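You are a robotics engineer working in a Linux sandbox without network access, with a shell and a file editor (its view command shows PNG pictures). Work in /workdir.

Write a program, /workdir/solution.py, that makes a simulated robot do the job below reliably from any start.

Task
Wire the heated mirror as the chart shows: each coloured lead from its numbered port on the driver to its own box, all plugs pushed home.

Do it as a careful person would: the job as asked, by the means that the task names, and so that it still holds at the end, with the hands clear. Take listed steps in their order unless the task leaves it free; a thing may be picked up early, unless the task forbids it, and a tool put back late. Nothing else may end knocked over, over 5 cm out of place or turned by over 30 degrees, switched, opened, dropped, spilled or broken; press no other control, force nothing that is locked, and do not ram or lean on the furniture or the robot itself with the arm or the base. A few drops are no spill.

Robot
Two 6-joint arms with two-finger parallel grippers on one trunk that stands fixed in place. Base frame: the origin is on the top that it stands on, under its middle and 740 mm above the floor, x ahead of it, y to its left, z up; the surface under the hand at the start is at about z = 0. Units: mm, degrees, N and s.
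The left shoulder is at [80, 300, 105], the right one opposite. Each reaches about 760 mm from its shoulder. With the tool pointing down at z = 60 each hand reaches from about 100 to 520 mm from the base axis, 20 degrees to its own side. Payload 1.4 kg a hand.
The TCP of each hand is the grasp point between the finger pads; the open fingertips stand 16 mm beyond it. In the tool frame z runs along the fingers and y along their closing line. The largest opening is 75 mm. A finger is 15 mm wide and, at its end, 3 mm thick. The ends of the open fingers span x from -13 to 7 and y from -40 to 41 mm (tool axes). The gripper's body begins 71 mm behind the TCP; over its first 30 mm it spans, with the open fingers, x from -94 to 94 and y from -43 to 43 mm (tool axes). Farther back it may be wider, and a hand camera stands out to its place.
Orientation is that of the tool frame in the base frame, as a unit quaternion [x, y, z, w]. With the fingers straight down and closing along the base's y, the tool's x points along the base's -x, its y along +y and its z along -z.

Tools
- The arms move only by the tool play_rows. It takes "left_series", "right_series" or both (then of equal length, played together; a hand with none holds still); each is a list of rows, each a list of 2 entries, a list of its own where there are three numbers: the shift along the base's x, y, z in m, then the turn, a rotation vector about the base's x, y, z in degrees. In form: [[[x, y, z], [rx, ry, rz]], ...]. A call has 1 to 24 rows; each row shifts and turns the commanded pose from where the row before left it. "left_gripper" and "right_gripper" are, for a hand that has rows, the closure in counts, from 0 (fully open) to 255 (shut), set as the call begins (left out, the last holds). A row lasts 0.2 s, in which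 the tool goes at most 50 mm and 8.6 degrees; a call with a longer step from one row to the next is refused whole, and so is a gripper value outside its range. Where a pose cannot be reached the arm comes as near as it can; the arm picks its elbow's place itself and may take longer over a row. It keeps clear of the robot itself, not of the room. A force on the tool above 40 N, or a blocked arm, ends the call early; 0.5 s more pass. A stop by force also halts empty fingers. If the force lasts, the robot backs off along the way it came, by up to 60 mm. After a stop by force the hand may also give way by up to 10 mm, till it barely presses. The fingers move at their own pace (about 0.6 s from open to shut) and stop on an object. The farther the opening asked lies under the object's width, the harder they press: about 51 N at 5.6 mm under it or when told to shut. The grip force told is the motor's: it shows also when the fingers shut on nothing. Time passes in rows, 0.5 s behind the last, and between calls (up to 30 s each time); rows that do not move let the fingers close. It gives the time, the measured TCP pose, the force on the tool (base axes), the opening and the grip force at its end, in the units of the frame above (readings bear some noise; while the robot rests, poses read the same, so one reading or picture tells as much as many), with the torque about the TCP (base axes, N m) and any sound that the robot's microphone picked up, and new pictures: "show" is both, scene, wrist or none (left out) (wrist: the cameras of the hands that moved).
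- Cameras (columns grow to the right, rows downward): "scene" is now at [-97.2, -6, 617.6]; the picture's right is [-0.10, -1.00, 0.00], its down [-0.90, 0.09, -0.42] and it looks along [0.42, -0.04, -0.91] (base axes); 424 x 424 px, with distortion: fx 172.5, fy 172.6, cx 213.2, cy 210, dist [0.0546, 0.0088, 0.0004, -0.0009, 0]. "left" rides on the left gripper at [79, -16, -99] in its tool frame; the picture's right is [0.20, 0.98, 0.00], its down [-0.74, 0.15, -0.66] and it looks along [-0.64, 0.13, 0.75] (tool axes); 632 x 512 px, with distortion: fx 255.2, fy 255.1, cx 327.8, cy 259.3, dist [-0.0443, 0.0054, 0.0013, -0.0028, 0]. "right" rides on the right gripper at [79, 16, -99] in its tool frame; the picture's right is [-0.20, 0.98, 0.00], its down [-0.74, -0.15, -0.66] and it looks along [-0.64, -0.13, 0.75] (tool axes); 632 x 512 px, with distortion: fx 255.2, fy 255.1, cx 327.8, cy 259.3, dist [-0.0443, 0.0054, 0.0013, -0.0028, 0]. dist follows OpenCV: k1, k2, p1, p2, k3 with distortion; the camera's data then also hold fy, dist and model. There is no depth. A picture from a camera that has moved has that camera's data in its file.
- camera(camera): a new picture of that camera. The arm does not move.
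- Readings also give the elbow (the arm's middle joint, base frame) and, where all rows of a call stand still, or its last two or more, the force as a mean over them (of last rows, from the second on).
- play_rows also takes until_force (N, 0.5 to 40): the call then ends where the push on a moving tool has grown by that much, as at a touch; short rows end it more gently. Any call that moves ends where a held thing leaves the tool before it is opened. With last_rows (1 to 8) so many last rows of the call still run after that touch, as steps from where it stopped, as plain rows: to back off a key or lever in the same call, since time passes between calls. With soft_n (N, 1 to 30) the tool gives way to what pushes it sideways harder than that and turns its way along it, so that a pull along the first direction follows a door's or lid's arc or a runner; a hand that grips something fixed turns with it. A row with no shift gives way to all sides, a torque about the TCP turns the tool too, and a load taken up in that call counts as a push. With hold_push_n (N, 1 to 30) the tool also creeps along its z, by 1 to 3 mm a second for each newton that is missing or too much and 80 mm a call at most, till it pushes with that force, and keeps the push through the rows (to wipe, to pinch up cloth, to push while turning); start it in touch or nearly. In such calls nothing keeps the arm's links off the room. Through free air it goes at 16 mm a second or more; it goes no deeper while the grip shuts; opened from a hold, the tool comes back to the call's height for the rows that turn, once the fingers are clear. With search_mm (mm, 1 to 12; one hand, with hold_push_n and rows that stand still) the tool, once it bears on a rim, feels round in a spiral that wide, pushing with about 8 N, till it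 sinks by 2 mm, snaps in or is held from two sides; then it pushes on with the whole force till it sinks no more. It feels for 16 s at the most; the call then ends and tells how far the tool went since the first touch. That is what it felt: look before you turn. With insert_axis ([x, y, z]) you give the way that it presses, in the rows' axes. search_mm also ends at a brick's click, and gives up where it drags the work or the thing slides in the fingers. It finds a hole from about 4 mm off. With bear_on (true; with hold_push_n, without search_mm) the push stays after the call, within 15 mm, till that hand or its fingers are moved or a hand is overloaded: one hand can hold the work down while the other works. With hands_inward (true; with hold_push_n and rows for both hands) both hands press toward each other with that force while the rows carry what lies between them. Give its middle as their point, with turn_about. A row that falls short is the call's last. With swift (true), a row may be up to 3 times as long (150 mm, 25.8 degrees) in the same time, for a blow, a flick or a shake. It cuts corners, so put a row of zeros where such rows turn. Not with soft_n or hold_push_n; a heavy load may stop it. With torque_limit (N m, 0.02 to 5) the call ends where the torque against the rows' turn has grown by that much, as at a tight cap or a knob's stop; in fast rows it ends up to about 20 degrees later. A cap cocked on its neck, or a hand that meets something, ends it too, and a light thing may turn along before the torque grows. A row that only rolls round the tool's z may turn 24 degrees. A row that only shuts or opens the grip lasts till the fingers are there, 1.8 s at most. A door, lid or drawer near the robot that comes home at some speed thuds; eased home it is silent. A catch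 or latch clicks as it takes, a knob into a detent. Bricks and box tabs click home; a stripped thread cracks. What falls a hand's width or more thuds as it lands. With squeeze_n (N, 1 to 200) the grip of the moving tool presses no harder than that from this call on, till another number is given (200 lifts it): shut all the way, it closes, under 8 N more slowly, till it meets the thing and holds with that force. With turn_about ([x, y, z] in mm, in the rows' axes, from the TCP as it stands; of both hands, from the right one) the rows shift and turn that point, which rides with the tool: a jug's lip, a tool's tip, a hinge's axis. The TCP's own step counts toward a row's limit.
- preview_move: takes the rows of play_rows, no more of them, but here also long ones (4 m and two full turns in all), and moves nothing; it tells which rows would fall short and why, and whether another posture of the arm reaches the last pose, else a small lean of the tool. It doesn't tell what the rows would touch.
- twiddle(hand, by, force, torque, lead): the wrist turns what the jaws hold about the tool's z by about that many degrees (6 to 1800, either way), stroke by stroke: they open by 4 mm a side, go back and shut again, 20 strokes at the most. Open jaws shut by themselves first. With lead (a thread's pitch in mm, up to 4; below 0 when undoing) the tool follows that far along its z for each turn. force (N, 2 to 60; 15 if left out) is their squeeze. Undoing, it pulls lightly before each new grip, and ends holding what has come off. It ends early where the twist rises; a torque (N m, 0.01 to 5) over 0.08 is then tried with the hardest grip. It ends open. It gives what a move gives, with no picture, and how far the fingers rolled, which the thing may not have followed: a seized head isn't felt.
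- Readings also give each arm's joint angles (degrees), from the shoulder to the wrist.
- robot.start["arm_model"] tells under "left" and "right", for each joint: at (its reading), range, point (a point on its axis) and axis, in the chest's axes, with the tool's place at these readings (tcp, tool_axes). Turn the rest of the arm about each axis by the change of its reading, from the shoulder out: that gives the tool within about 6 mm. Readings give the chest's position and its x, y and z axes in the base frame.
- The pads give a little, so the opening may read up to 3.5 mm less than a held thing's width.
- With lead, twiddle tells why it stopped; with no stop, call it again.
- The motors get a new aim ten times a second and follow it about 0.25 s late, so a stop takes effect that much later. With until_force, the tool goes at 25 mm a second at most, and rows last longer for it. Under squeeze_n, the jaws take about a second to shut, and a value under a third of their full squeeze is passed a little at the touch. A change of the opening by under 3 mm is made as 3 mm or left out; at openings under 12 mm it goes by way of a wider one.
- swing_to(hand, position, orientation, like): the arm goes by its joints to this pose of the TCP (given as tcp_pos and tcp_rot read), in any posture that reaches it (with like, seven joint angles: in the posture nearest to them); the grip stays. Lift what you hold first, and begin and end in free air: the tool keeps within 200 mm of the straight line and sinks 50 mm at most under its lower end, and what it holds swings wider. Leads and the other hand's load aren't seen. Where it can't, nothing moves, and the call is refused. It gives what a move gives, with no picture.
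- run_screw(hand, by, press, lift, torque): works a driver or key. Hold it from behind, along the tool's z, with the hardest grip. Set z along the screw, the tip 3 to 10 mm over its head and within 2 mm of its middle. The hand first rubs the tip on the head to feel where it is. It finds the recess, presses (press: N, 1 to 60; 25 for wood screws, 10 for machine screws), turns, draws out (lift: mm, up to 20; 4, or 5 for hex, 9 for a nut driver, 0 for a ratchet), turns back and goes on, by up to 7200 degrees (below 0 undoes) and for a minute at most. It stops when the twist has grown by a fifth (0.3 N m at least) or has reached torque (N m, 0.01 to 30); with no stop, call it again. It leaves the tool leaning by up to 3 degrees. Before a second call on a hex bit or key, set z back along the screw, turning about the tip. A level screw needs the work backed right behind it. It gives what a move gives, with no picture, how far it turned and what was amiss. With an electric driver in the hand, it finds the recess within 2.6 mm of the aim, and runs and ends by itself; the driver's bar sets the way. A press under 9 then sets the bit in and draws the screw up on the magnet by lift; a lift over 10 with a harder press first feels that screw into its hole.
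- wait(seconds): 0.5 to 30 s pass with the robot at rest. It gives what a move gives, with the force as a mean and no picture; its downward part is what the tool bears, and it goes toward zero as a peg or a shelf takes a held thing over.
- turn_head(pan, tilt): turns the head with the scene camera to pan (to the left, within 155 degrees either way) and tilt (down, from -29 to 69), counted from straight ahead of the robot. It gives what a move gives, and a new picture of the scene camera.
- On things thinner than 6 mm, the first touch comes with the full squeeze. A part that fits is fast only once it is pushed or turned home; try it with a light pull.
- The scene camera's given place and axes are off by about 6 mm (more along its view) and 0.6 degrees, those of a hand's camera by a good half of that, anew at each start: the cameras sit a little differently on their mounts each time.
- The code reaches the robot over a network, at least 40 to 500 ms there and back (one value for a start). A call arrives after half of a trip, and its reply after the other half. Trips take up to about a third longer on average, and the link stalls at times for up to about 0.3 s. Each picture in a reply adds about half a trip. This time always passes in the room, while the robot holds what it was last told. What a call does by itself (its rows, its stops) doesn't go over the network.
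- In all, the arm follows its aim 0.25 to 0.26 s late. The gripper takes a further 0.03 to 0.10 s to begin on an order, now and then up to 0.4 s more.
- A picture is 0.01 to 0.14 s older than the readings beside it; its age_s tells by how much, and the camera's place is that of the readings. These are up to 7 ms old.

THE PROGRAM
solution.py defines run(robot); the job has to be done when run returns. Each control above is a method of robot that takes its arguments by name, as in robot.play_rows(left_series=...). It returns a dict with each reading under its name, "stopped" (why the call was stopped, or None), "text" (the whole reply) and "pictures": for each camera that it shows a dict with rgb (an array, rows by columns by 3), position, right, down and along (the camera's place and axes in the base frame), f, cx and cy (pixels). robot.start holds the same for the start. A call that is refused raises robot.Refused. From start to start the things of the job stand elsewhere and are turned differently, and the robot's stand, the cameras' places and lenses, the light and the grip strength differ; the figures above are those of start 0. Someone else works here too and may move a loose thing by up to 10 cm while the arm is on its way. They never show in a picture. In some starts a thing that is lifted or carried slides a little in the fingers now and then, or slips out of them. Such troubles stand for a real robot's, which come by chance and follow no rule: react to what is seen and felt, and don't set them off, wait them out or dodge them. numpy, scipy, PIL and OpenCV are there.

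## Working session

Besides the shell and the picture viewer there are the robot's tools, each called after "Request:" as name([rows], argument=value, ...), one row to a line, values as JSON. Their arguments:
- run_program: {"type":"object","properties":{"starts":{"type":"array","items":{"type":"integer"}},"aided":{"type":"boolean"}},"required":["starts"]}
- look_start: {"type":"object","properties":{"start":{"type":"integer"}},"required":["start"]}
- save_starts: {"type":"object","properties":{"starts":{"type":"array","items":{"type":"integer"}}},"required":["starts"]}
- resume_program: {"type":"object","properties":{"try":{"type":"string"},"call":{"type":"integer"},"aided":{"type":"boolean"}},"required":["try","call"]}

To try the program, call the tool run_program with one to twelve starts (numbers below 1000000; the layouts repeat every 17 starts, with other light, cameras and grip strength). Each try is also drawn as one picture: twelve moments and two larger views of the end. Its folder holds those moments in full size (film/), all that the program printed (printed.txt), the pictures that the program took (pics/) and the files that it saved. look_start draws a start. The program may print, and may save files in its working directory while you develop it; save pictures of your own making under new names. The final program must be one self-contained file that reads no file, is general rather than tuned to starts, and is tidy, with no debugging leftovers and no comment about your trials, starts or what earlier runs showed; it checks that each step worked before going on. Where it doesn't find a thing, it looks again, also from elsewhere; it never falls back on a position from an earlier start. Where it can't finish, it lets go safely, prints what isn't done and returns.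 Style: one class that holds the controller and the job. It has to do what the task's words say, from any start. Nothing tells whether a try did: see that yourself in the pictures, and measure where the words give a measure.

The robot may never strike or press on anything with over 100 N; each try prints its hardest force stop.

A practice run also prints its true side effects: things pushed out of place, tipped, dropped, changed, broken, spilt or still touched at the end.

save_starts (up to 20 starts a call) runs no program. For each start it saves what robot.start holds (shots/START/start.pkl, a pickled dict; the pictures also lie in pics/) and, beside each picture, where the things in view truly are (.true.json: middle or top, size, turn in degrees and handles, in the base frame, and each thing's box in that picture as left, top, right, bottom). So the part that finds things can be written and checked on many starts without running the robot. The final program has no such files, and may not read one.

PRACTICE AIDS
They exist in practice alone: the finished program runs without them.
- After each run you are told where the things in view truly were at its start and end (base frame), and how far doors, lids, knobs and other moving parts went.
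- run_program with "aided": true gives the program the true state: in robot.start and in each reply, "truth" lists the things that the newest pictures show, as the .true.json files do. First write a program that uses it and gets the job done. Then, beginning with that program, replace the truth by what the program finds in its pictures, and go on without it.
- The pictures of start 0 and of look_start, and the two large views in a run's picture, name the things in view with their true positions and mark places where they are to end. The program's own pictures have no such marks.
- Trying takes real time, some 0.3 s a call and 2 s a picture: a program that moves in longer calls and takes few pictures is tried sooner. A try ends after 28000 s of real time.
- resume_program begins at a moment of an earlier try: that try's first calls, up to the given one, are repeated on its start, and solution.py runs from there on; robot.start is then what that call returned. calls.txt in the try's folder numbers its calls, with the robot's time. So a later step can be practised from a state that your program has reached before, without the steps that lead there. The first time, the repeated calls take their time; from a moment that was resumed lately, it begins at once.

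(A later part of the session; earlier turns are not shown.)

```bash
cd /workdir && cat part_a.py
```

```text
"""Wires the heated mirror as its chart shows.

Each plug is carried onto the mirror, laid down and taken again until a hand holds it the right way round
for its socket. The hand's camera then measures the mirror and the held plug and steers the pin into the hole.
Units: mm, degrees, N. Poses are 4 x 4 matrices.
"""
from collections import Counter
from itertools import product
from types import SimpleNamespace

import cv2
import numpy as np
from numpy.linalg import inv, norm
from scipy.optimize import linear_sum_assignment
from scipy.sparse.csgraph import connected_components, dijkstra
from scipy.spatial import ConvexHull, cKDTree
from scipy.spatial.transform import Rotation

# The mirror in its own frame: origin on the table under its middle, x toward the driver, z up.
GLASS_Z, BOX_TOP, BOARD_Z = 12.0, 53.0, 8.0
GLASS_HALF = (139.0, 199.0)
PAD = (-110.0, 20.0, 100.0)
TRACE_FIRST, TRACE_PITCH, TRACE_WIDTH, TRACE_TURN = 6.7, 12.97, 3.75, 87.85
BOXES = np.array([[[77.8, -90, GLASS_Z], [123.5, 90, 53]],
                  [[80, 132, GLASS_Z], [116, 178, 53]], [[80, -178, GLASS_Z], [116, -132, 53]],
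                  [[-107, 129.5, GLASS_Z], [-63, 179, 53]], [[-107, -179, GLASS_Z], [-63, -129.5, 53]]])
SOCKET_Z = 33.0
# Mouth (x, y), heading of a pin going in, radius of the hole.
SOCKETS = {'1': (77.8, 63, 0, 2.9), '2': (77.8, 21, 0, 2.0), '3': (77.8, -21, 0, 2.9), '4': (77.8, -63, 0, 2.9),
           'LAMP A': (80, 155, 0, 2.9), 'LAMP B': (80, -155, 0, 2.9),
           'HEATER': (-85, 129.5, 90, 2.9), 'SENSOR': (-85, -129.5, -90, 2.0)}

# A plug in its own frame: origin in the middle of its body, x along the pin.
BODY = np.array([14.0, 6.5, 6.5])
PIN_LENGTH = {'yellow': 9.5, 'red': 9.5, 'green': 9.5, 'blue': 13.5}
COLOURS = tuple(PIN_LENGTH)


def frame(rotation=None, place=(0, 0, 0)):
    pose = np.eye(4)
    if rotation is not None:
        pose[:3, :3] = rotation
    pose[:3, 3] = place
    return pose


def shifted(x=0.0, y=0.0, z=0.0):
    return frame(None, (x, y, z))


def turned(x=0.0, y=0.0, z=0.0):
    """The turn with this rotation vector."""
    return frame(cv2.Rodrigues(np.radians([x, y, z]).astype(float))[0])


def spun(axis, angles):
    """Turns about the x (0), y (1) or z (2) axis, for one angle or a stack of them."""
    first, second = (axis + 1) % 3, (axis + 2) % 3
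    poses = np.tile(np.eye(4), (*np.shape(angles), 1, 1))
    poses[..., first, first] = poses[..., second, second] = np.cos(np.radians(angles))
    poses[..., second, first] = np.sin(np.radians(angles))
    poses[..., first, second] = -poses[..., second, first]
    return poses


def flat_pose(x, y, z, heading):
    return shifted(x, y, z) @ turned(z=heading)


def turn_of(pose):
    return Rotation.from_matrix(pose[:3, :3]).as_rotvec(degrees=True)


def heading_of(vector):
    return np.degrees(np.arctan2(vector[1], vector[0]))


def wrapped(angle):
    return (angle + 180) % 360 - 180


def moved(pose, points):
    return np.asarray(points, float) @ pose[:3, :3].T + pose[:3, 3]


def points_of(poses, points):
    """Points given in each of a stack of poses."""
    return np.einsum('...ij,kj->...ki', poses[..., :3, :3], np.array(points, float)) + poses[..., None, :3, 3]


def unrolled(pose):
    """The pose turned about its x axis till its y axis lies level."""
    return flat_pose(*pose[:3, 3], heading_of(pose[:, 0])) @ turned(y=-np.degrees(np.arcsin(pose[2, 0])))


def socket_pose(name):
    x, y, heading, _ = SOCKETS[name]
    return flat_pose(x, y, SOCKET_Z, heading)


def box_corners(low, high):
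    return np.array(list(product(*zip(low, high))), float)


def hidden(solids, points, eye):
    """Which points the convex solids, each given by its faces' equations, hide from eye."""
    covered = np.zeros(len(points), bool)
    for faces in solids:
        outside, rate = points @ faces[:, :3].T + faces[:, 3], (eye - points) @ faces[:, :3].T
        crossing = -outside / np.where(np.abs(rate) < 1e-9, 1e-9, rate)
        enter, leave = np.where(rate < 0, crossing, 0).max(1), np.where(rate < 0, 1, crossing).min(1)
        covered |= leave > np.maximum(enter, 0)
    return covered


# ---------------------------------------------------------------- arms

SIDES = {'left': 1, 'right': -1}
OTHER = {'left': 'right', 'right': 'left'}
UPPER_ARM, FOREARM, FOREARM_BEND, WRIST_LINK = 264.0, 252.2, 13.76, 74.0
WRIST_TO_TCP = np.array([44.0, 0.0, 166.2])
JOINT_STIFFNESS = np.array([70.0, 70, 70, 11.5, 11.5, 11.5])  # N m per radian
JOINT_LIMITS = np.array([[-130, -80, 35, -88, -80, -118], [130, 110, 170, 88, 80, 118]])
# The room that the robot keeps round its hand, as balls in the tool's frame: x, y, z, radius.
HAND_BALLS = np.array([(0, 0, -10, 25), (-20, 0, -90, 50)] + [(x, side * y, z, radius) for x, y, z, radius in (
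    (8, 42, 34, 12), (-50, 67, -54, 12), (-110, 46, -90, 15), (9, 56, -76, 14), (90, 33, -91, 14), (-84, 77, -156, 18))
    for side in (1, -1)], float)
BALL_RADII = np.r_[HAND_BALLS[:, 3], 37, 40, 30, 30, 35, 80]
BASE_RADIUS = 60.0


def arm_base(hand):
    return np.array([60.0, 300.0 * SIDES[hand], 105.0])


def links_of(hand, joints):
    """The poses of the elbow, the wrist and the tool, for one set of joint angles or a stack of them."""
    heading, shoulder, bend, pitch, swing, roll = np.moveaxis(joints, -1, 0)
    elbow = shifted(*arm_base(hand)) @ spun(2, heading) @ shifted(20) @ spun(1, shoulder) @ shifted(z=UPPER_ARM)
    wrist = elbow @ spun(1, bend - FOREARM_BEND) @ shifted(z=FOREARM) @ spun(1, pitch + FOREARM_BEND - 90)
    tool = wrist @ shifted(WRIST_LINK) @ spun(2, swing) @ spun(0, -roll) @ spun(1, 90) @ shifted(*WRIST_TO_TCP)
    return elbow, wrist, tool


def tool_pose(hand, joints):
    return links_of(hand, joints)[2]


def joints_for(hand, poses):
    """The inverse of tool_pose, for one pose or a stack of them."""
    axes = np.moveaxis(poses[..., :3, :3], (-2, -1), (0, 1))
    x, y, z = np.moveaxis(poses[..., :3, 3] - poses[..., :3, :3] @ WRIST_TO_TCP - arm_base(hand), -1, 0)
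    heading = np.arctan2(y, x)
    out = np.cos(heading) * axes[0] + np.sin(heading) * axes[1]
    across = np.cos(heading) * axes[1] - np.sin(heading) * axes[0]
    swing, dip = np.arcsin(np.clip(across[2], -1, 1)), np.arctan2(-axes[2, 2], out[2])
    along = np.cos(dip) * out[1] - np.sin(dip) * axes[2, 1]
    roll = np.arctan2(-np.sin(dip) * out[1] - np.cos(dip) * axes[2, 1],
                      np.cos(swing) * across[1] - np.sin(swing) * along)
    reach, rise = np.hypot(x, y) - 20 - WRIST_LINK * np.cos(dip), z + WRIST_LINK * np.sin(dip)
    span = np.hypot(reach, rise)
    lift = np.arccos(np.clip((UPPER_ARM ** 2 + span ** 2 - FOREARM ** 2) / (2 * UPPER_ARM * span), -1, 1))
    bend = np.arccos(np.clip((span ** 2 - UPPER_ARM ** 2 - FOREARM ** 2) / (2 * UPPER_ARM * FOREARM), -1, 1))
    shoulder, elbow = np.arctan2(reach, rise) - lift, bend + np.radians(FOREARM_BEND)
    return np.degrees(np.stack([heading, shoulder, elbow, dip - shoulder - elbow + np.pi / 2, swing, roll], -1))


def loaded(hand, joints, point, force):
    """The joints' aims at which the soft arm stays as it is and puts a pure force on a point of the tool."""
    nudged = joints[..., None, :] + np.r_[np.zeros((1, 6)), np.eye(6) / 10]
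    places = points_of(tool_pose(hand, nudged), [point])[..., 0, :]
    levers = (places[..., 1:, :] - places[..., :1, :]) / np.radians(0.1) / 1000
    return joints + np.degrees((levers * force[..., None, :]).sum(-1) / JOINT_STIFFNESS)


def room_in(joints):
    """How many degrees each joint keeps from its limits."""
    return np.minimum(joints - JOINT_LIMITS[0], JOINT_LIMITS[1] - joints)


def arm_balls(hand, joints):
    """The centres of the balls round the hand and the forearm. BALL_RADII go with them."""
    elbow, wrist, tool = links_of(hand, joints)
    forearm = np.linspace(wrist[..., :3, 3], elbow[..., :3, 3], 5, axis=-2)
    return np.concatenate([points_of(tool, HAND_BALLS[:, :3]), points_of(wrist, [(37, 0, 0)]), forearm], -2)


def base_clearance(hand, tools):
    """How far the hand keeps from its own arm's base at these poses."""
    balls = points_of(tools, HAND_BALLS[:, :3]) - arm_base(hand)
    balls[..., 2] = np.maximum(balls[..., 2], 0)
    return (norm(balls, axis=-1) - HAND_BALLS[:, 3]).min(-1) - BASE_RADIUS


# ---------------------------------------------------------------- pictures

def make_view(picture):
    """A picture with its lens and its read pose, white-balanced."""
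    rgb = cv2.GaussianBlur(picture['rgb'].astype(np.float32), (0, 0), 0.6) + 4
    some = rgb[::4, ::4].reshape(-1, 3)
    some = some[(some[:, 1] > 70) & (some.max(1) < 245)]
    chroma = np.log(some / some[:, 1:2])
    grey = np.array([0.08, 0, -0.12])
    for width in (0.16, 0.1):
        near = norm(chroma - grey, axis=1) < width
        if near.sum() > 200:
            grey = np.median(chroma[near], axis=0)
    axes = Rotation.from_matrix(np.array([picture['right'], picture['down'], picture['along']]).T).as_matrix()
    return SimpleNamespace(rgb=rgb / np.exp(grey).astype(np.float32), pose=frame(axes, picture['position']),
                           f=np.array([picture['f'], picture.get('fy', picture['f'])]),
                           c=np.array([picture['cx'], picture['cy']]),
                           dist=np.array(picture.get('dist', np.zeros(5)), float), masks={}, blinds=[])


def project(view, points):
    """Pixels of points given in the camera's frame."""
    depth = np.maximum(points[..., 2], 1e-3)
    x, y = points[..., 0] / depth, points[..., 1] / depth
    r = np.minimum(x * x + y * y, 5)
    k1, k2, p1, p2, k3 = view.dist
    gain = 1 + r * (k1 + r * (k2 + r * k3))
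    bent = [x * gain + 2 * p1 * x * y + p2 * (r + 2 * x * x), y * gain + p1 * (r + 2 * y * y) + 2 * p2 * x * y]
    return np.clip(np.stack(bent, -1) * view.f + view.c, -3000, 3000)


def rays_of(view, camera, pixels):
    matrix = np.array([[view.f[0], 0, view.c[0]], [0, view.f[1], view.c[1]], [0, 0, 1]])
    flat = cv2.undistortPoints(np.array(pixels, float).reshape(-1, 1, 2), matrix, view.dist).reshape(-1, 2)
    return np.c_[flat, np.ones(len(flat))] @ camera[:3, :3].T


def on_plane(view, camera, pixels, height):
    """Where the rays of these pixels meet a level plane; nan for rays that do not go down."""
    rays = rays_of(view, camera, pixels)
    drop = np.where(rays[:, 2] < -0.15, rays[:, 2], np.nan)
    return camera[:3, 3] + rays * ((height - camera[2, 3]) / drop)[:, None]


def sample(image, pixels, outside=0.0):
    pixels = np.asarray(pixels, np.float32)
    grid = pixels if pixels.ndim == 3 else pixels[None]
    values = cv2.remap(image, grid[..., 0], grid[..., 1], cv2.INTER_LINEAR, borderValue=(outside,) * 3)
    return values if pixels.ndim == 3 else values[0]


def colour_mask(view, colour):
    """How much each pixel has a lead's colour, 0 to 1. Grey, wood and copper give 0."""
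    if colour not in view.masks:
        a, b = np.log(view.rgb[..., 0] / view.rgb[..., 1]), np.log(view.rgb[..., 2] / view.rgb[..., 1])
        off_wood = 0.8 * a + 0.6 * b
        amount = {'red': np.minimum(off_wood / 0.7, (0.35 - b) / 0.2),
                  'green': np.minimum(-a / 0.55, (0.15 - b) / 0.45),
                  'yellow': np.minimum(-off_wood / 0.38, (a + 0.25) / 0.25),
                  'blue': np.minimum(b / 0.45, (0.1 - a) / 0.35)}[colour]
        lit = np.clip((view.rgb.max(2) - 22) / 20, 0, 1)
        view.masks[colour] = np.clip((amount - 0.15) / 0.7, 0, 1) * lit
    return view.masks[colour]


def colour_strength(view, colour):
    """A lead's colour as a linear mix of the channels, so that its edges lie true whatever is behind them."""
    mix = {'red': (0.46, -1, 0.54), 'blue': (-0.4, -0.6, 1)}.get(colour, (-0.46, 1, -0.54))
    return np.maximum(view.rgb @ np.array(mix, np.float32), 0)


# ---------------------------------------------------------------- fitting outlines to pictures
# An outline has a row for each edge sample: point, direction of the edge, direction in which the image
# rises across it, and the image's channel.

def edge_samples(start, end, rising, channel, count):
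    start, end = np.array(start, float), np.array(end, float)
    along = (end - start) / norm(end - start)
    return [[*(start + part * (end - start)), *along, *rising, channel] for part in (np.arange(count) + 0.5) / count]


def rounded_box_outline(low, high, fillet, eye, spacing):
    """The silhouette of a box with rounded edges as seen from eye."""
    low, high = np.array(low) + fillet, np.array(high) - fillet
    parts = []
    for axis in range(3):
        first, second = (axis + 1) % 3, (axis + 2) % 3
        count = int(np.ceil((high[axis] - low[axis]) / spacing))
        for a, b in ((-1, -1), (-1, 1), (1, -1), (1, 1)):
            points = np.zeros((count, 3))
            points[:, axis] = low[axis] + (np.arange(count) + 0.5) / count * (high[axis] - low[axis])
            points[:, first], points[:, second] = (high if a > 0 else low)[first], (high if b > 0 else low)[second]
            out = np.zeros(3)
            out[first], out[second] = eye[second] - points[0, second], points[0, first] - eye[first]
            out *= np.sign(out[first] * a + out[second] * b) / (norm(out) + 1e-9)
            if min(out[first] * a, out[second] * b) > 0:
                parts.append(np.c_[points + fillet * out, np.tile([*np.eye(3)[axis], *-out, 0], (count, 1))])
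    return np.concatenate(parts) if parts else np.zeros((0, 10))


def find_edges(view, image, outline, pose, reach):
    """Seeks each sample's edge within reach pixels. Gives the points, their pixels, normals and weights."""
    seen = moved(pose, outline[:, :3])
    pixels = project(view, seen)
    along = project(view, seen + outline[:, 3:6] @ pose[:3, :3].T) - pixels
    rising = project(view, seen + outline[:, 6:9] @ pose[:3, :3].T) - pixels
    normals = along[:, ::-1] * [-1, 1] / (norm(along, axis=1)[:, None] + 1e-9)
    spread = (normals * rising).sum(1)
    inside = ((pixels > 4) & (pixels < np.array(image.shape[1::-1]) - 5)).all(1)
    use = inside & (seen[:, 2] > 30) & (np.abs(spread) > 0.12)
    if not use.any():
        return np.zeros((0, 3)), np.zeros((0, 2)), np.zeros((0, 2)), np.zeros(0)
    pixels, normals = pixels[use], normals[use] * np.sign(spread[use])[:, None]
    steps = np.arange(-reach - 1.5, reach + 1.6, 0.5)
    rows = np.arange(len(pixels))
    profile = sample(image, pixels[:, None] + steps[None, :, None] * normals[:, None])
    if profile.ndim == 3:
        profile = profile[rows, :, outline[use, 9].astype(int)]
    slope = profile[:, 4:] - profile[:, :-4]
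    before, middle, after, steps = slope[:, :-2], slope[:, 1:-1], slope[:, 2:], steps[3:-3]
    peaks = np.where((middle >= before) & (middle > after), middle, 0)
    best = (np.minimum(peaks, 0.3) * np.exp(-0.5 * (steps / reach) ** 2)).argmax(1)
    a, b, c = before[rows, best], middle[rows, best], after[rows, best]
    offset = steps[best] + 0.5 * np.clip(0.5 * (a - c) / np.minimum(a - 2 * b + c, -1e-6), -1, 1)
    weights = np.clip((peaks[rows, best] - 0.04) / 0.12, 0, 1)
< truncated lines 320-390 >
...(1, 0, 0), 0, 30)
    for side in (1, -1):
        rows += edge_samples((near, side * half, z), (far, side * half, z), (0, -side, 0), 0, 26)
        rim_x, rim_y = side * GLASS_HALF[0], side * GLASS_HALF[1]
        rows += edge_samples((rim_x, -190, z), (rim_x, 190, z), (side, 0, 0), 1, 20)
        rows += edge_samples((-130, rim_y, z + 2), (130, rim_y, z + 2), (0, side, 0), 1, 14)
        for index in range(9):
            x = TRACE_FIRST - index * TRACE_PITCH
            rows += edge_samples((x + side * w, -82, z), (x + side * w, 82, z), (-side, 0, 0), 1, 12)
            y = TRACE_TURN * (1 if index % 2 else -1) + side * w
            if index < 8:
                rows += edge_samples((x - 3, y, z), (x - TRACE_PITCH + 3, y, z), (0, -side, 0), 1, 2)
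    for name, (_, _, _, radius) in SOCKETS.items():
        pose = socket_pose(name)
        for angle in np.arange(8) * np.pi / 4:
            out = pose[:3, :3] @ [0, np.cos(angle), np.sin(angle)]
            rows.append([*(pose[:3, 3] + radius * out), *np.cross(pose[:3, 0], out), *out, 0])
    return np.array(rows)


MARKINGS = mirror_markings()
BOX_SOLIDS = [ConvexHull(box_corners(low + 1.2, high - 1.2)).equations for low, high in BOXES]


def box_solids(pose):
    """The mirror's boxes, if it is at this pose."""
    return [faces @ inv(pose) for faces in BOX_SOLIDS]


def mirror_outline(view, pose):
    """The mirror's edges but for those that its boxes, the grippers or the leads cover."""
    eye = inv(pose)[:3, 3]
    boxes = np.concatenate([rounded_box_outline(low - [0, 0, 8], high, 3.0, eye, 12) for low, high in BOXES])
    outline = np.r_[MARKINGS, boxes[boxes[:, 2] > GLASS_Z + 3]]
    points = moved(pose, outline[:, :3])
    leads = cv2.dilate(np.max([colour_mask(view, colour) for colour in COLOURS], axis=0), np.ones((5, 5)))
    return outline[~hidden(BOX_SOLIDS, outline[:, :3], eye) & ~hidden(view.blinds, points, np.zeros(3))
                   & (sample(leads, project(view, points)) < 0.5)]


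def mirror_image(view):
    red, blue = view.rgb[..., 0], view.rgb[..., 2]
    return np.dstack([np.log(view.rgb.mean(2) + 4), 2.5 * (red - blue) / (red + blue + 8)])


def fit_mirror(view, guess, spread):
    """Fits the mirror's pose in the camera's frame, sought up to spread mm round the guess; if far, also askew."""
    image, outline, doubt = mirror_image(view), mirror_outline(view, guess), np.array([25, 25, 15, 5, 5, 5])
    offsets = np.arange(-spread, spread + 0.1, 6.5)
    starts = [guess @ shifted(x, y) for x in offsets for y in offsets if x or y]
    if spread > 20:
        trials = np.random.default_rng(0).normal(0, (3, 3, 3, 12, 12, 12), (450, 6))
        starts += [turned(*trial[:3]) @ shifted(*trial[3:]) @ guess for trial in trials]
    rough = [fit_outline(view, image, outline[::2], start, (8, 5, 3), doubt) for start in starts]
    starts = [guess] + [fit.pose for fit in sorted(rough, key=lambda fit: -fit.good)[:3]]
    fits = [fit_outline(view, image, outline, start, (6, 4, 3, 2), doubt) for start in starts]
    pose = max(fits, key=lambda fit: fit.good).pose
    return fit_outline(view, image, mirror_outline(view, pose), pose, (2, 1.5), doubt)


def spot_mirror(view):
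    """The mirror's rough pose in the base frame, from a wide picture, and how well it matches, up to 1."""
    step = 5.0
    x, y = np.meshgrid(np.arange(-150, 760, step), np.arange(-760, 760, step), indexing='ij')
    rgb = sample(view.rgb, project(view, moved(inv(view.pose), np.dstack([x, y, np.full_like(x, GLASS_Z + 5)]))), 90)
    wood = np.clip((rgb[..., 0] - rgb[..., 2]) / (0.25 * (rgb[..., 0] + rgb[..., 2])), 0, 1)
    light = rgb.mean(2) / np.median(rgb.mean(2)[wood > 0.7])
    seen = np.dstack([wood, np.clip(light, 0.6, 1.3) * (1 - wood) + wood]).astype(np.float32)
    offsets = np.arange(-280, 281, step)
    grid = np.dstack([*np.meshgrid(offsets, offsets, indexing='ij'), np.zeros((len(offsets),) * 2)])
    best = (0.0, None)
    for heading in range(-60, 61, 3):
        u, v, _ = np.moveaxis(moved(turned(z=-heading), grid), -1, 0)
        glass = (np.abs(u) < GLASS_HALF[0]) & (np.abs(v) < GLASS_HALF[1])
        white = (u > PAD[0]) & (u < PAD[1]) & (np.abs(v) < PAD[2])
        for low, high in BOXES:
            white |= (u > low[0]) & (u < high[0] + 20) & (v > low[1]) & (v < high[1])
        near = (np.abs(u) < GLASS_HALF[0] + 30) & (np.abs(v) < GLASS_HALF[1] + 30)
        template = np.dstack([~glass, np.where(white, 1.3, np.where(glass, 0.6, 1.0))]).astype(np.float32)
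        template = (template - template[near].mean(0)) * near[..., None]
        match = cv2.matchTemplate(seen, template, cv2.TM_CCORR) / (template ** 2).sum()
        _, score, _, (column, row) = cv2.minMaxLoc(match)
        if score > best[0]:
            best = (score, np.array([x[row, 0] + 280, y[0, column] + 280, heading]))
    return best[1], best[0]


# ---------------------------------------------------------------- plugs

BODY_CORNERS = box_corners(0.4 - BODY, BODY - 0.4)
ROUND = np.array([[0, np.cos(angle), np.sin(angle)] for angle in np.arange(8) * np.pi / 4])


def taper(start, end, start_radius, end_radius):
    return np.r_[ROUND * start_radius + [start, 0, 0], ROUND * end_radius + [end, 0, 0]]


TAIL = taper(-BODY[0], -BODY[0] - 20, 3.6, 1.9)


def covered(view, pose, solid, pixels, margin):
    """Which pixels lie within margin of a convex solid's picture."""
    hull = cv2.convexHull(project(view, moved(pose, solid)).astype(np.float32))
    return np.array([cv2.pointPolygonTest(hull, (float(u), float(v)), True) > -margin for u, v in pixels], bool)


def plug_outline(view, pose, colour):
    """The silhouette of a plug's body but for what its tail, its pin or the gripper covers."""
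    outline = rounded_box_outline(0.45 - BODY, BODY - 0.45, 1.2, inv(pose)[:3, 3], 1.5)
    pixels = project(view, moved(pose, outline[:, :3]))
    unseen = covered(view, pose, TAIL, pixels, 1.0) | hidden(view.blinds, moved(pose, outline[:, :3]), np.zeros(3))
    if inv(pose)[0, 3] > BODY[0]:
        unseen |= covered(view, pose, taper(BODY[0], BODY[0] + PIN_LENGTH[colour], 2.7, 2.7), pixels, 1.0)
    return outline[~unseen]


def fit_plug(view, colour, guess, doubt, reaches=(5, 4, 3, 2, 1.5)):
    """Fits a plug's pose in the camera's frame."""
    strength = colour_strength(view, colour)
    level = np.median(sample(strength, project(view, moved(guess, BODY_CORNERS * 0.4))))
    image = 0.4 * np.minimum(strength / max(level, 12), 1.5)
    doubt = np.array(doubt, float)
    rough = fit_outline(view, image, plug_outline(view, guess, colour), guess, reaches[:-2], doubt).pose
    return fit_outline(view, image, plug_outline(view, rough, colour), rough, reaches[-2:], doubt, guess)


def plug_likeness(view, colour, pose, slack):
    """How well a plug's shape at this pose matches the colour mask, and the best shift of it in pixels."""
    solids = [project(view, moved(pose, solid)) for solid in (BODY_CORNERS, TAIL)]
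    pin = project(view, moved(pose, taper(BODY[0] + 2, BODY[0] + 12, 3, 3)))
    low = np.floor(np.concatenate(solids + [pin]).min(0)) - 4
    size = (np.ceil(np.concatenate(solids + [pin]).max(0)) + 4 - low).astype(int)
    if size.max() > 260:
        return -1.0, np.zeros(2)

    def drawn(points):
        corners = cv2.convexHull(np.round((points - low) * 8).astype(np.int32))
        return cv2.fillConvexPoly(np.zeros(size[::-1], np.uint8), corners, 255, cv2.LINE_8, 3) > 0

    body, tail = drawn(solids[0]), drawn(solids[1])
    shape = body | tail
    rim = (cv2.dilate(body.astype(np.uint8), np.ones((7, 7))) > 0) | drawn(pin)
    template = (shape - 0.6 * (rim & ~shape)).astype(np.float32)
    patch = cv2.warpAffine(colour_mask(view, colour), np.array([[1, 0, slack - low[0]], [0, 1, slack - low[1]]]),
                           tuple(int(side) + 2 * slack for side in size))
    match = cv2.matchTemplate(patch, template, cv2.TM_CCORR)
    _, best, _, place = cv2.minMaxLoc(match)
    return (2 * best - shape.sum()) / body.sum(), np.array(place) - slack


def resting(view, pose, ground):
    """A plug's pose, moved along the line of sight till the plug rests on the ground."""
    eye, height = view.camera[:3, 3], ground + 1.3 + (BODY - 1.3) @ np.abs(pose[2, :3])
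    return frame(pose[:3, :3], eye + (pose[:3, 3] - eye) * (height - eye[2]) / (pose[2, 3] - eye[2]))


def fit_lying(view, colour, guess, ground, doubt):
    """Fits a plug that rests on the ground, where its cord may have tipped or rolled it. Poses are in the base frame."""
    plugs = []
    for roll in (0, 30, -30):
        pose = unrolled(guess) @ turned(x=roll)
        for _ in range(3):
            pose = resting(view, pose if roll else unrolled(pose), ground)
            fit = fit_plug(view, colour, inv(view.camera) @ pose, (8, 8, doubt, 15 if roll else 2, 6, 15))
            pose = view.camera @ fit.pose
        plugs.append(SimpleNamespace(pose=unrolled(resting(view, pose, ground) if roll else pose),
                                     share=fit.share - (0.05 if roll else 0),
                                     likeness=plug_likeness(view, colour, fit.pose, 1)[0]))
        if plugs[0].share > 0.75 and plugs[0].likeness > 0.5:
            break
    return max(plugs, key=lambda plug: plug.share + plug.likeness)


def find_plugs(view, colour, grounds):
    """The plugs of a colour that lie in view, best first.

    grounds(view, pixel) lists the heights of what may be under a plug there, each with how far it may be off.
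    """
    camera, mask = view.camera, colour_mask(view, colour)
    depth = cv2.GaussianBlur(cv2.distanceTransform((mask > 0.5).astype(np.uint8), cv2.DIST_L2, 5), (0, 0), 1.0)
    rows, columns = np.nonzero((depth >= cv2.dilate(depth, np.ones((5, 5)))) & (depth > 1.8))
    if not len(rows):
        return []
    peaks = np.c_[columns, rows].astype(float)
    places = on_plane(view, camera, peaks, GLASS_Z + 4)
    distances = norm(places - camera[:3, 3], axis=1)
    radii = depth[rows, columns] * moved(inv(camera), places)[:, 2] / view.f[0]
    order = [i for i in np.argsort(distances - 20 * radii) if 3.6 < radii[i] < 16 and distances[i] < 480]
    plugs, tried = [], []
    for index in order:
        if len(tried) >= 10 or any(norm(places[index] - other) < 12 for other in tried):
            continue
        tried.append(places[index])
        for ground, doubt in grounds(view, peaks[index]):
            place = on_plane(view, camera, peaks[index], ground + BODY[2])[0]
            slack = int(2 + 7 * view.f[0] / distances[index])
            tries = [(*plug_likeness(view, colour, inv(camera) @ flat_pose(*place, heading), slack), heading)
                     for heading in range(0, 360, 12)]
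            likeness, offset, heading = max(tries, key=lambda item: item[0])
            if likeness > 0.05:
                place = on_plane(view, camera, peaks[index] + offset, ground + BODY[2])[0]
                plugs.append(fit_lying(view, colour, flat_pose(*place, heading), ground, doubt))
    plugs = sorted((plug for plug in plugs if plug.share > 0.5 and plug.likeness > 0.4),
                   key=lambda plug: -plug.share - plug.likeness)
    return [plug for i, plug in enumerate(plugs) if not any(in_line(view, plug.pose, other.pose) for other in plugs[:i])]


def in_line(view, pose, other):
    """Whether two plugs' places are the same as seen from the camera."""
    eye = view.camera[:3, 3]
    return norm(np.cross(other[:3, 3] - eye, pose[:3, 3] - eye)) < 13 * norm(pose[:3, 3] - eye)


def spot_plugs(view, colour):
    """Rough places of small blobs of a colour within the arms' reach, from a wide picture, best first."""
    mask = colour_mask(view, colour)
    blobs = cv2.GaussianBlur(mask, (0, 0), 1.3) - 1.5 * cv2.GaussianBlur(mask, (0, 0), 6)
    rows, columns = np.nonzero((blobs >= cv2.dilate(blobs, np.ones((5, 5)))) & (blobs > 0.08))
    order = np.argsort(-blobs[rows, columns])
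    places = on_plane(view, view.pose, np.c_[columns, rows][order], 15) if len(order) else []
    return [place[:2] for place in places if -50 < place[0] < 470 and abs(place[1]) < 850]


# ---------------------------------------------------------------- the chart
# It is drawn as a map of the mirror. Where the lines meet its labels, in port spacings to the right and down:

CHART_LABELS = {'LAMP A': (-3.8, 0), '1': (-1.5, 0), '2': (-0.5, 0), '3': (0.5, 0), '4': (1.5, 0), 'LAMP B': (3.8, 0),
                'HEATER': (-2.9, 4.3), 'SENSOR': (2.9, 4.3)}
LINE_TINTS = {'yellow': (0.24, -0.97), 'red': (1.0, 0.0), 'green': (-0.77, -0.64), 'blue': (-0.45, 0.89)}


def drawn_lines(view, colour):
    """The two end pixels of each thin line of a colour on a white ground, longest first."""
    ground = cv2.medianBlur(np.clip(view.rgb, 0, 255).astype(np.uint8), 11).astype(np.float32) + 1
    white = (ground.min(2) > 0.8 * ground.max(2)) & (ground.min(2) > 60)
    tint = cv2.GaussianBlur(np.log(view.rgb / ground), (0, 0), 0.7)
    tint, shade = tint[..., ::2] - tint[..., 1:2], -tint.min(2)
    amount = tint @ np.array(LINE_TINTS[colour])
    drawn = (amount > 0.05) & (amount > 0.85 * norm(tint, axis=2)) & (shade > 0.08) & (amount > 0.25 * shade)
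    points = np.argwhere(drawn & white)[:, ::-1]
    if len(points) < 12:
        return []
    tree = cKDTree(points)
    graph = tree.sparse_distance_matrix(tree, 9.0).tocsr()
    _, labels = connected_components(graph)
    lines = []
    for label in np.nonzero(np.bincount(labels) >= 20)[0]:
        ends = [np.argmax(labels == label)]
        for _ in range(2):
            lengths = np.where(labels == label, dijkstra(graph, indices=ends[-1]), 0)
            ends.append(lengths.argmax())
        lines.append((amount[points[labels == label, 1], points[labels == label, 0]].sum(), points[ends[1:]]))
    return [ends for _, ends in sorted(lines, key=lambda line: -line[0])[:5]]


def read_chart(view):
    """Each colour's port and box, or None if no four lines in the picture fit the chart's labels."""
    names = list(CHART_LABELS)
    anchors = np.c_[list(CHART_LABELS.values()), np.ones(8)]
    best, wiring = 0.22, None
    for lines in product(*(drawn_lines(view, colour) for colour in COLOURS)):
        rays = rays_of(view, view.pose, np.concatenate(lines))
        ends = -rays[:, 1:] / (rays @ [0.95, 0, -0.3])[:, None]
        order = np.argsort(ends[:, 1])
        order = np.r_[sorted(order[:6], key=lambda i: ends[i, 0]), sorted(order[6:], key=lambda i: ends[i, 0])]
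        mapping = np.linalg.lstsq(np.c_[ends[order], np.ones(8)], anchors, rcond=None)[0]
        miss = np.sqrt(((np.c_[ends[order], np.ones(8)] @ mapping - anchors) ** 2).sum(1).mean())
        joined = {colour: sorted(names[i] for i in np.nonzero(order // 2 == index)[0])
                  for index, colour in enumerate(COLOURS)}
        if miss < best and all(port.isdigit() and not box.isdigit() for port, box in joined.values()):
            best, wiring = miss, joined
    return wiring
```

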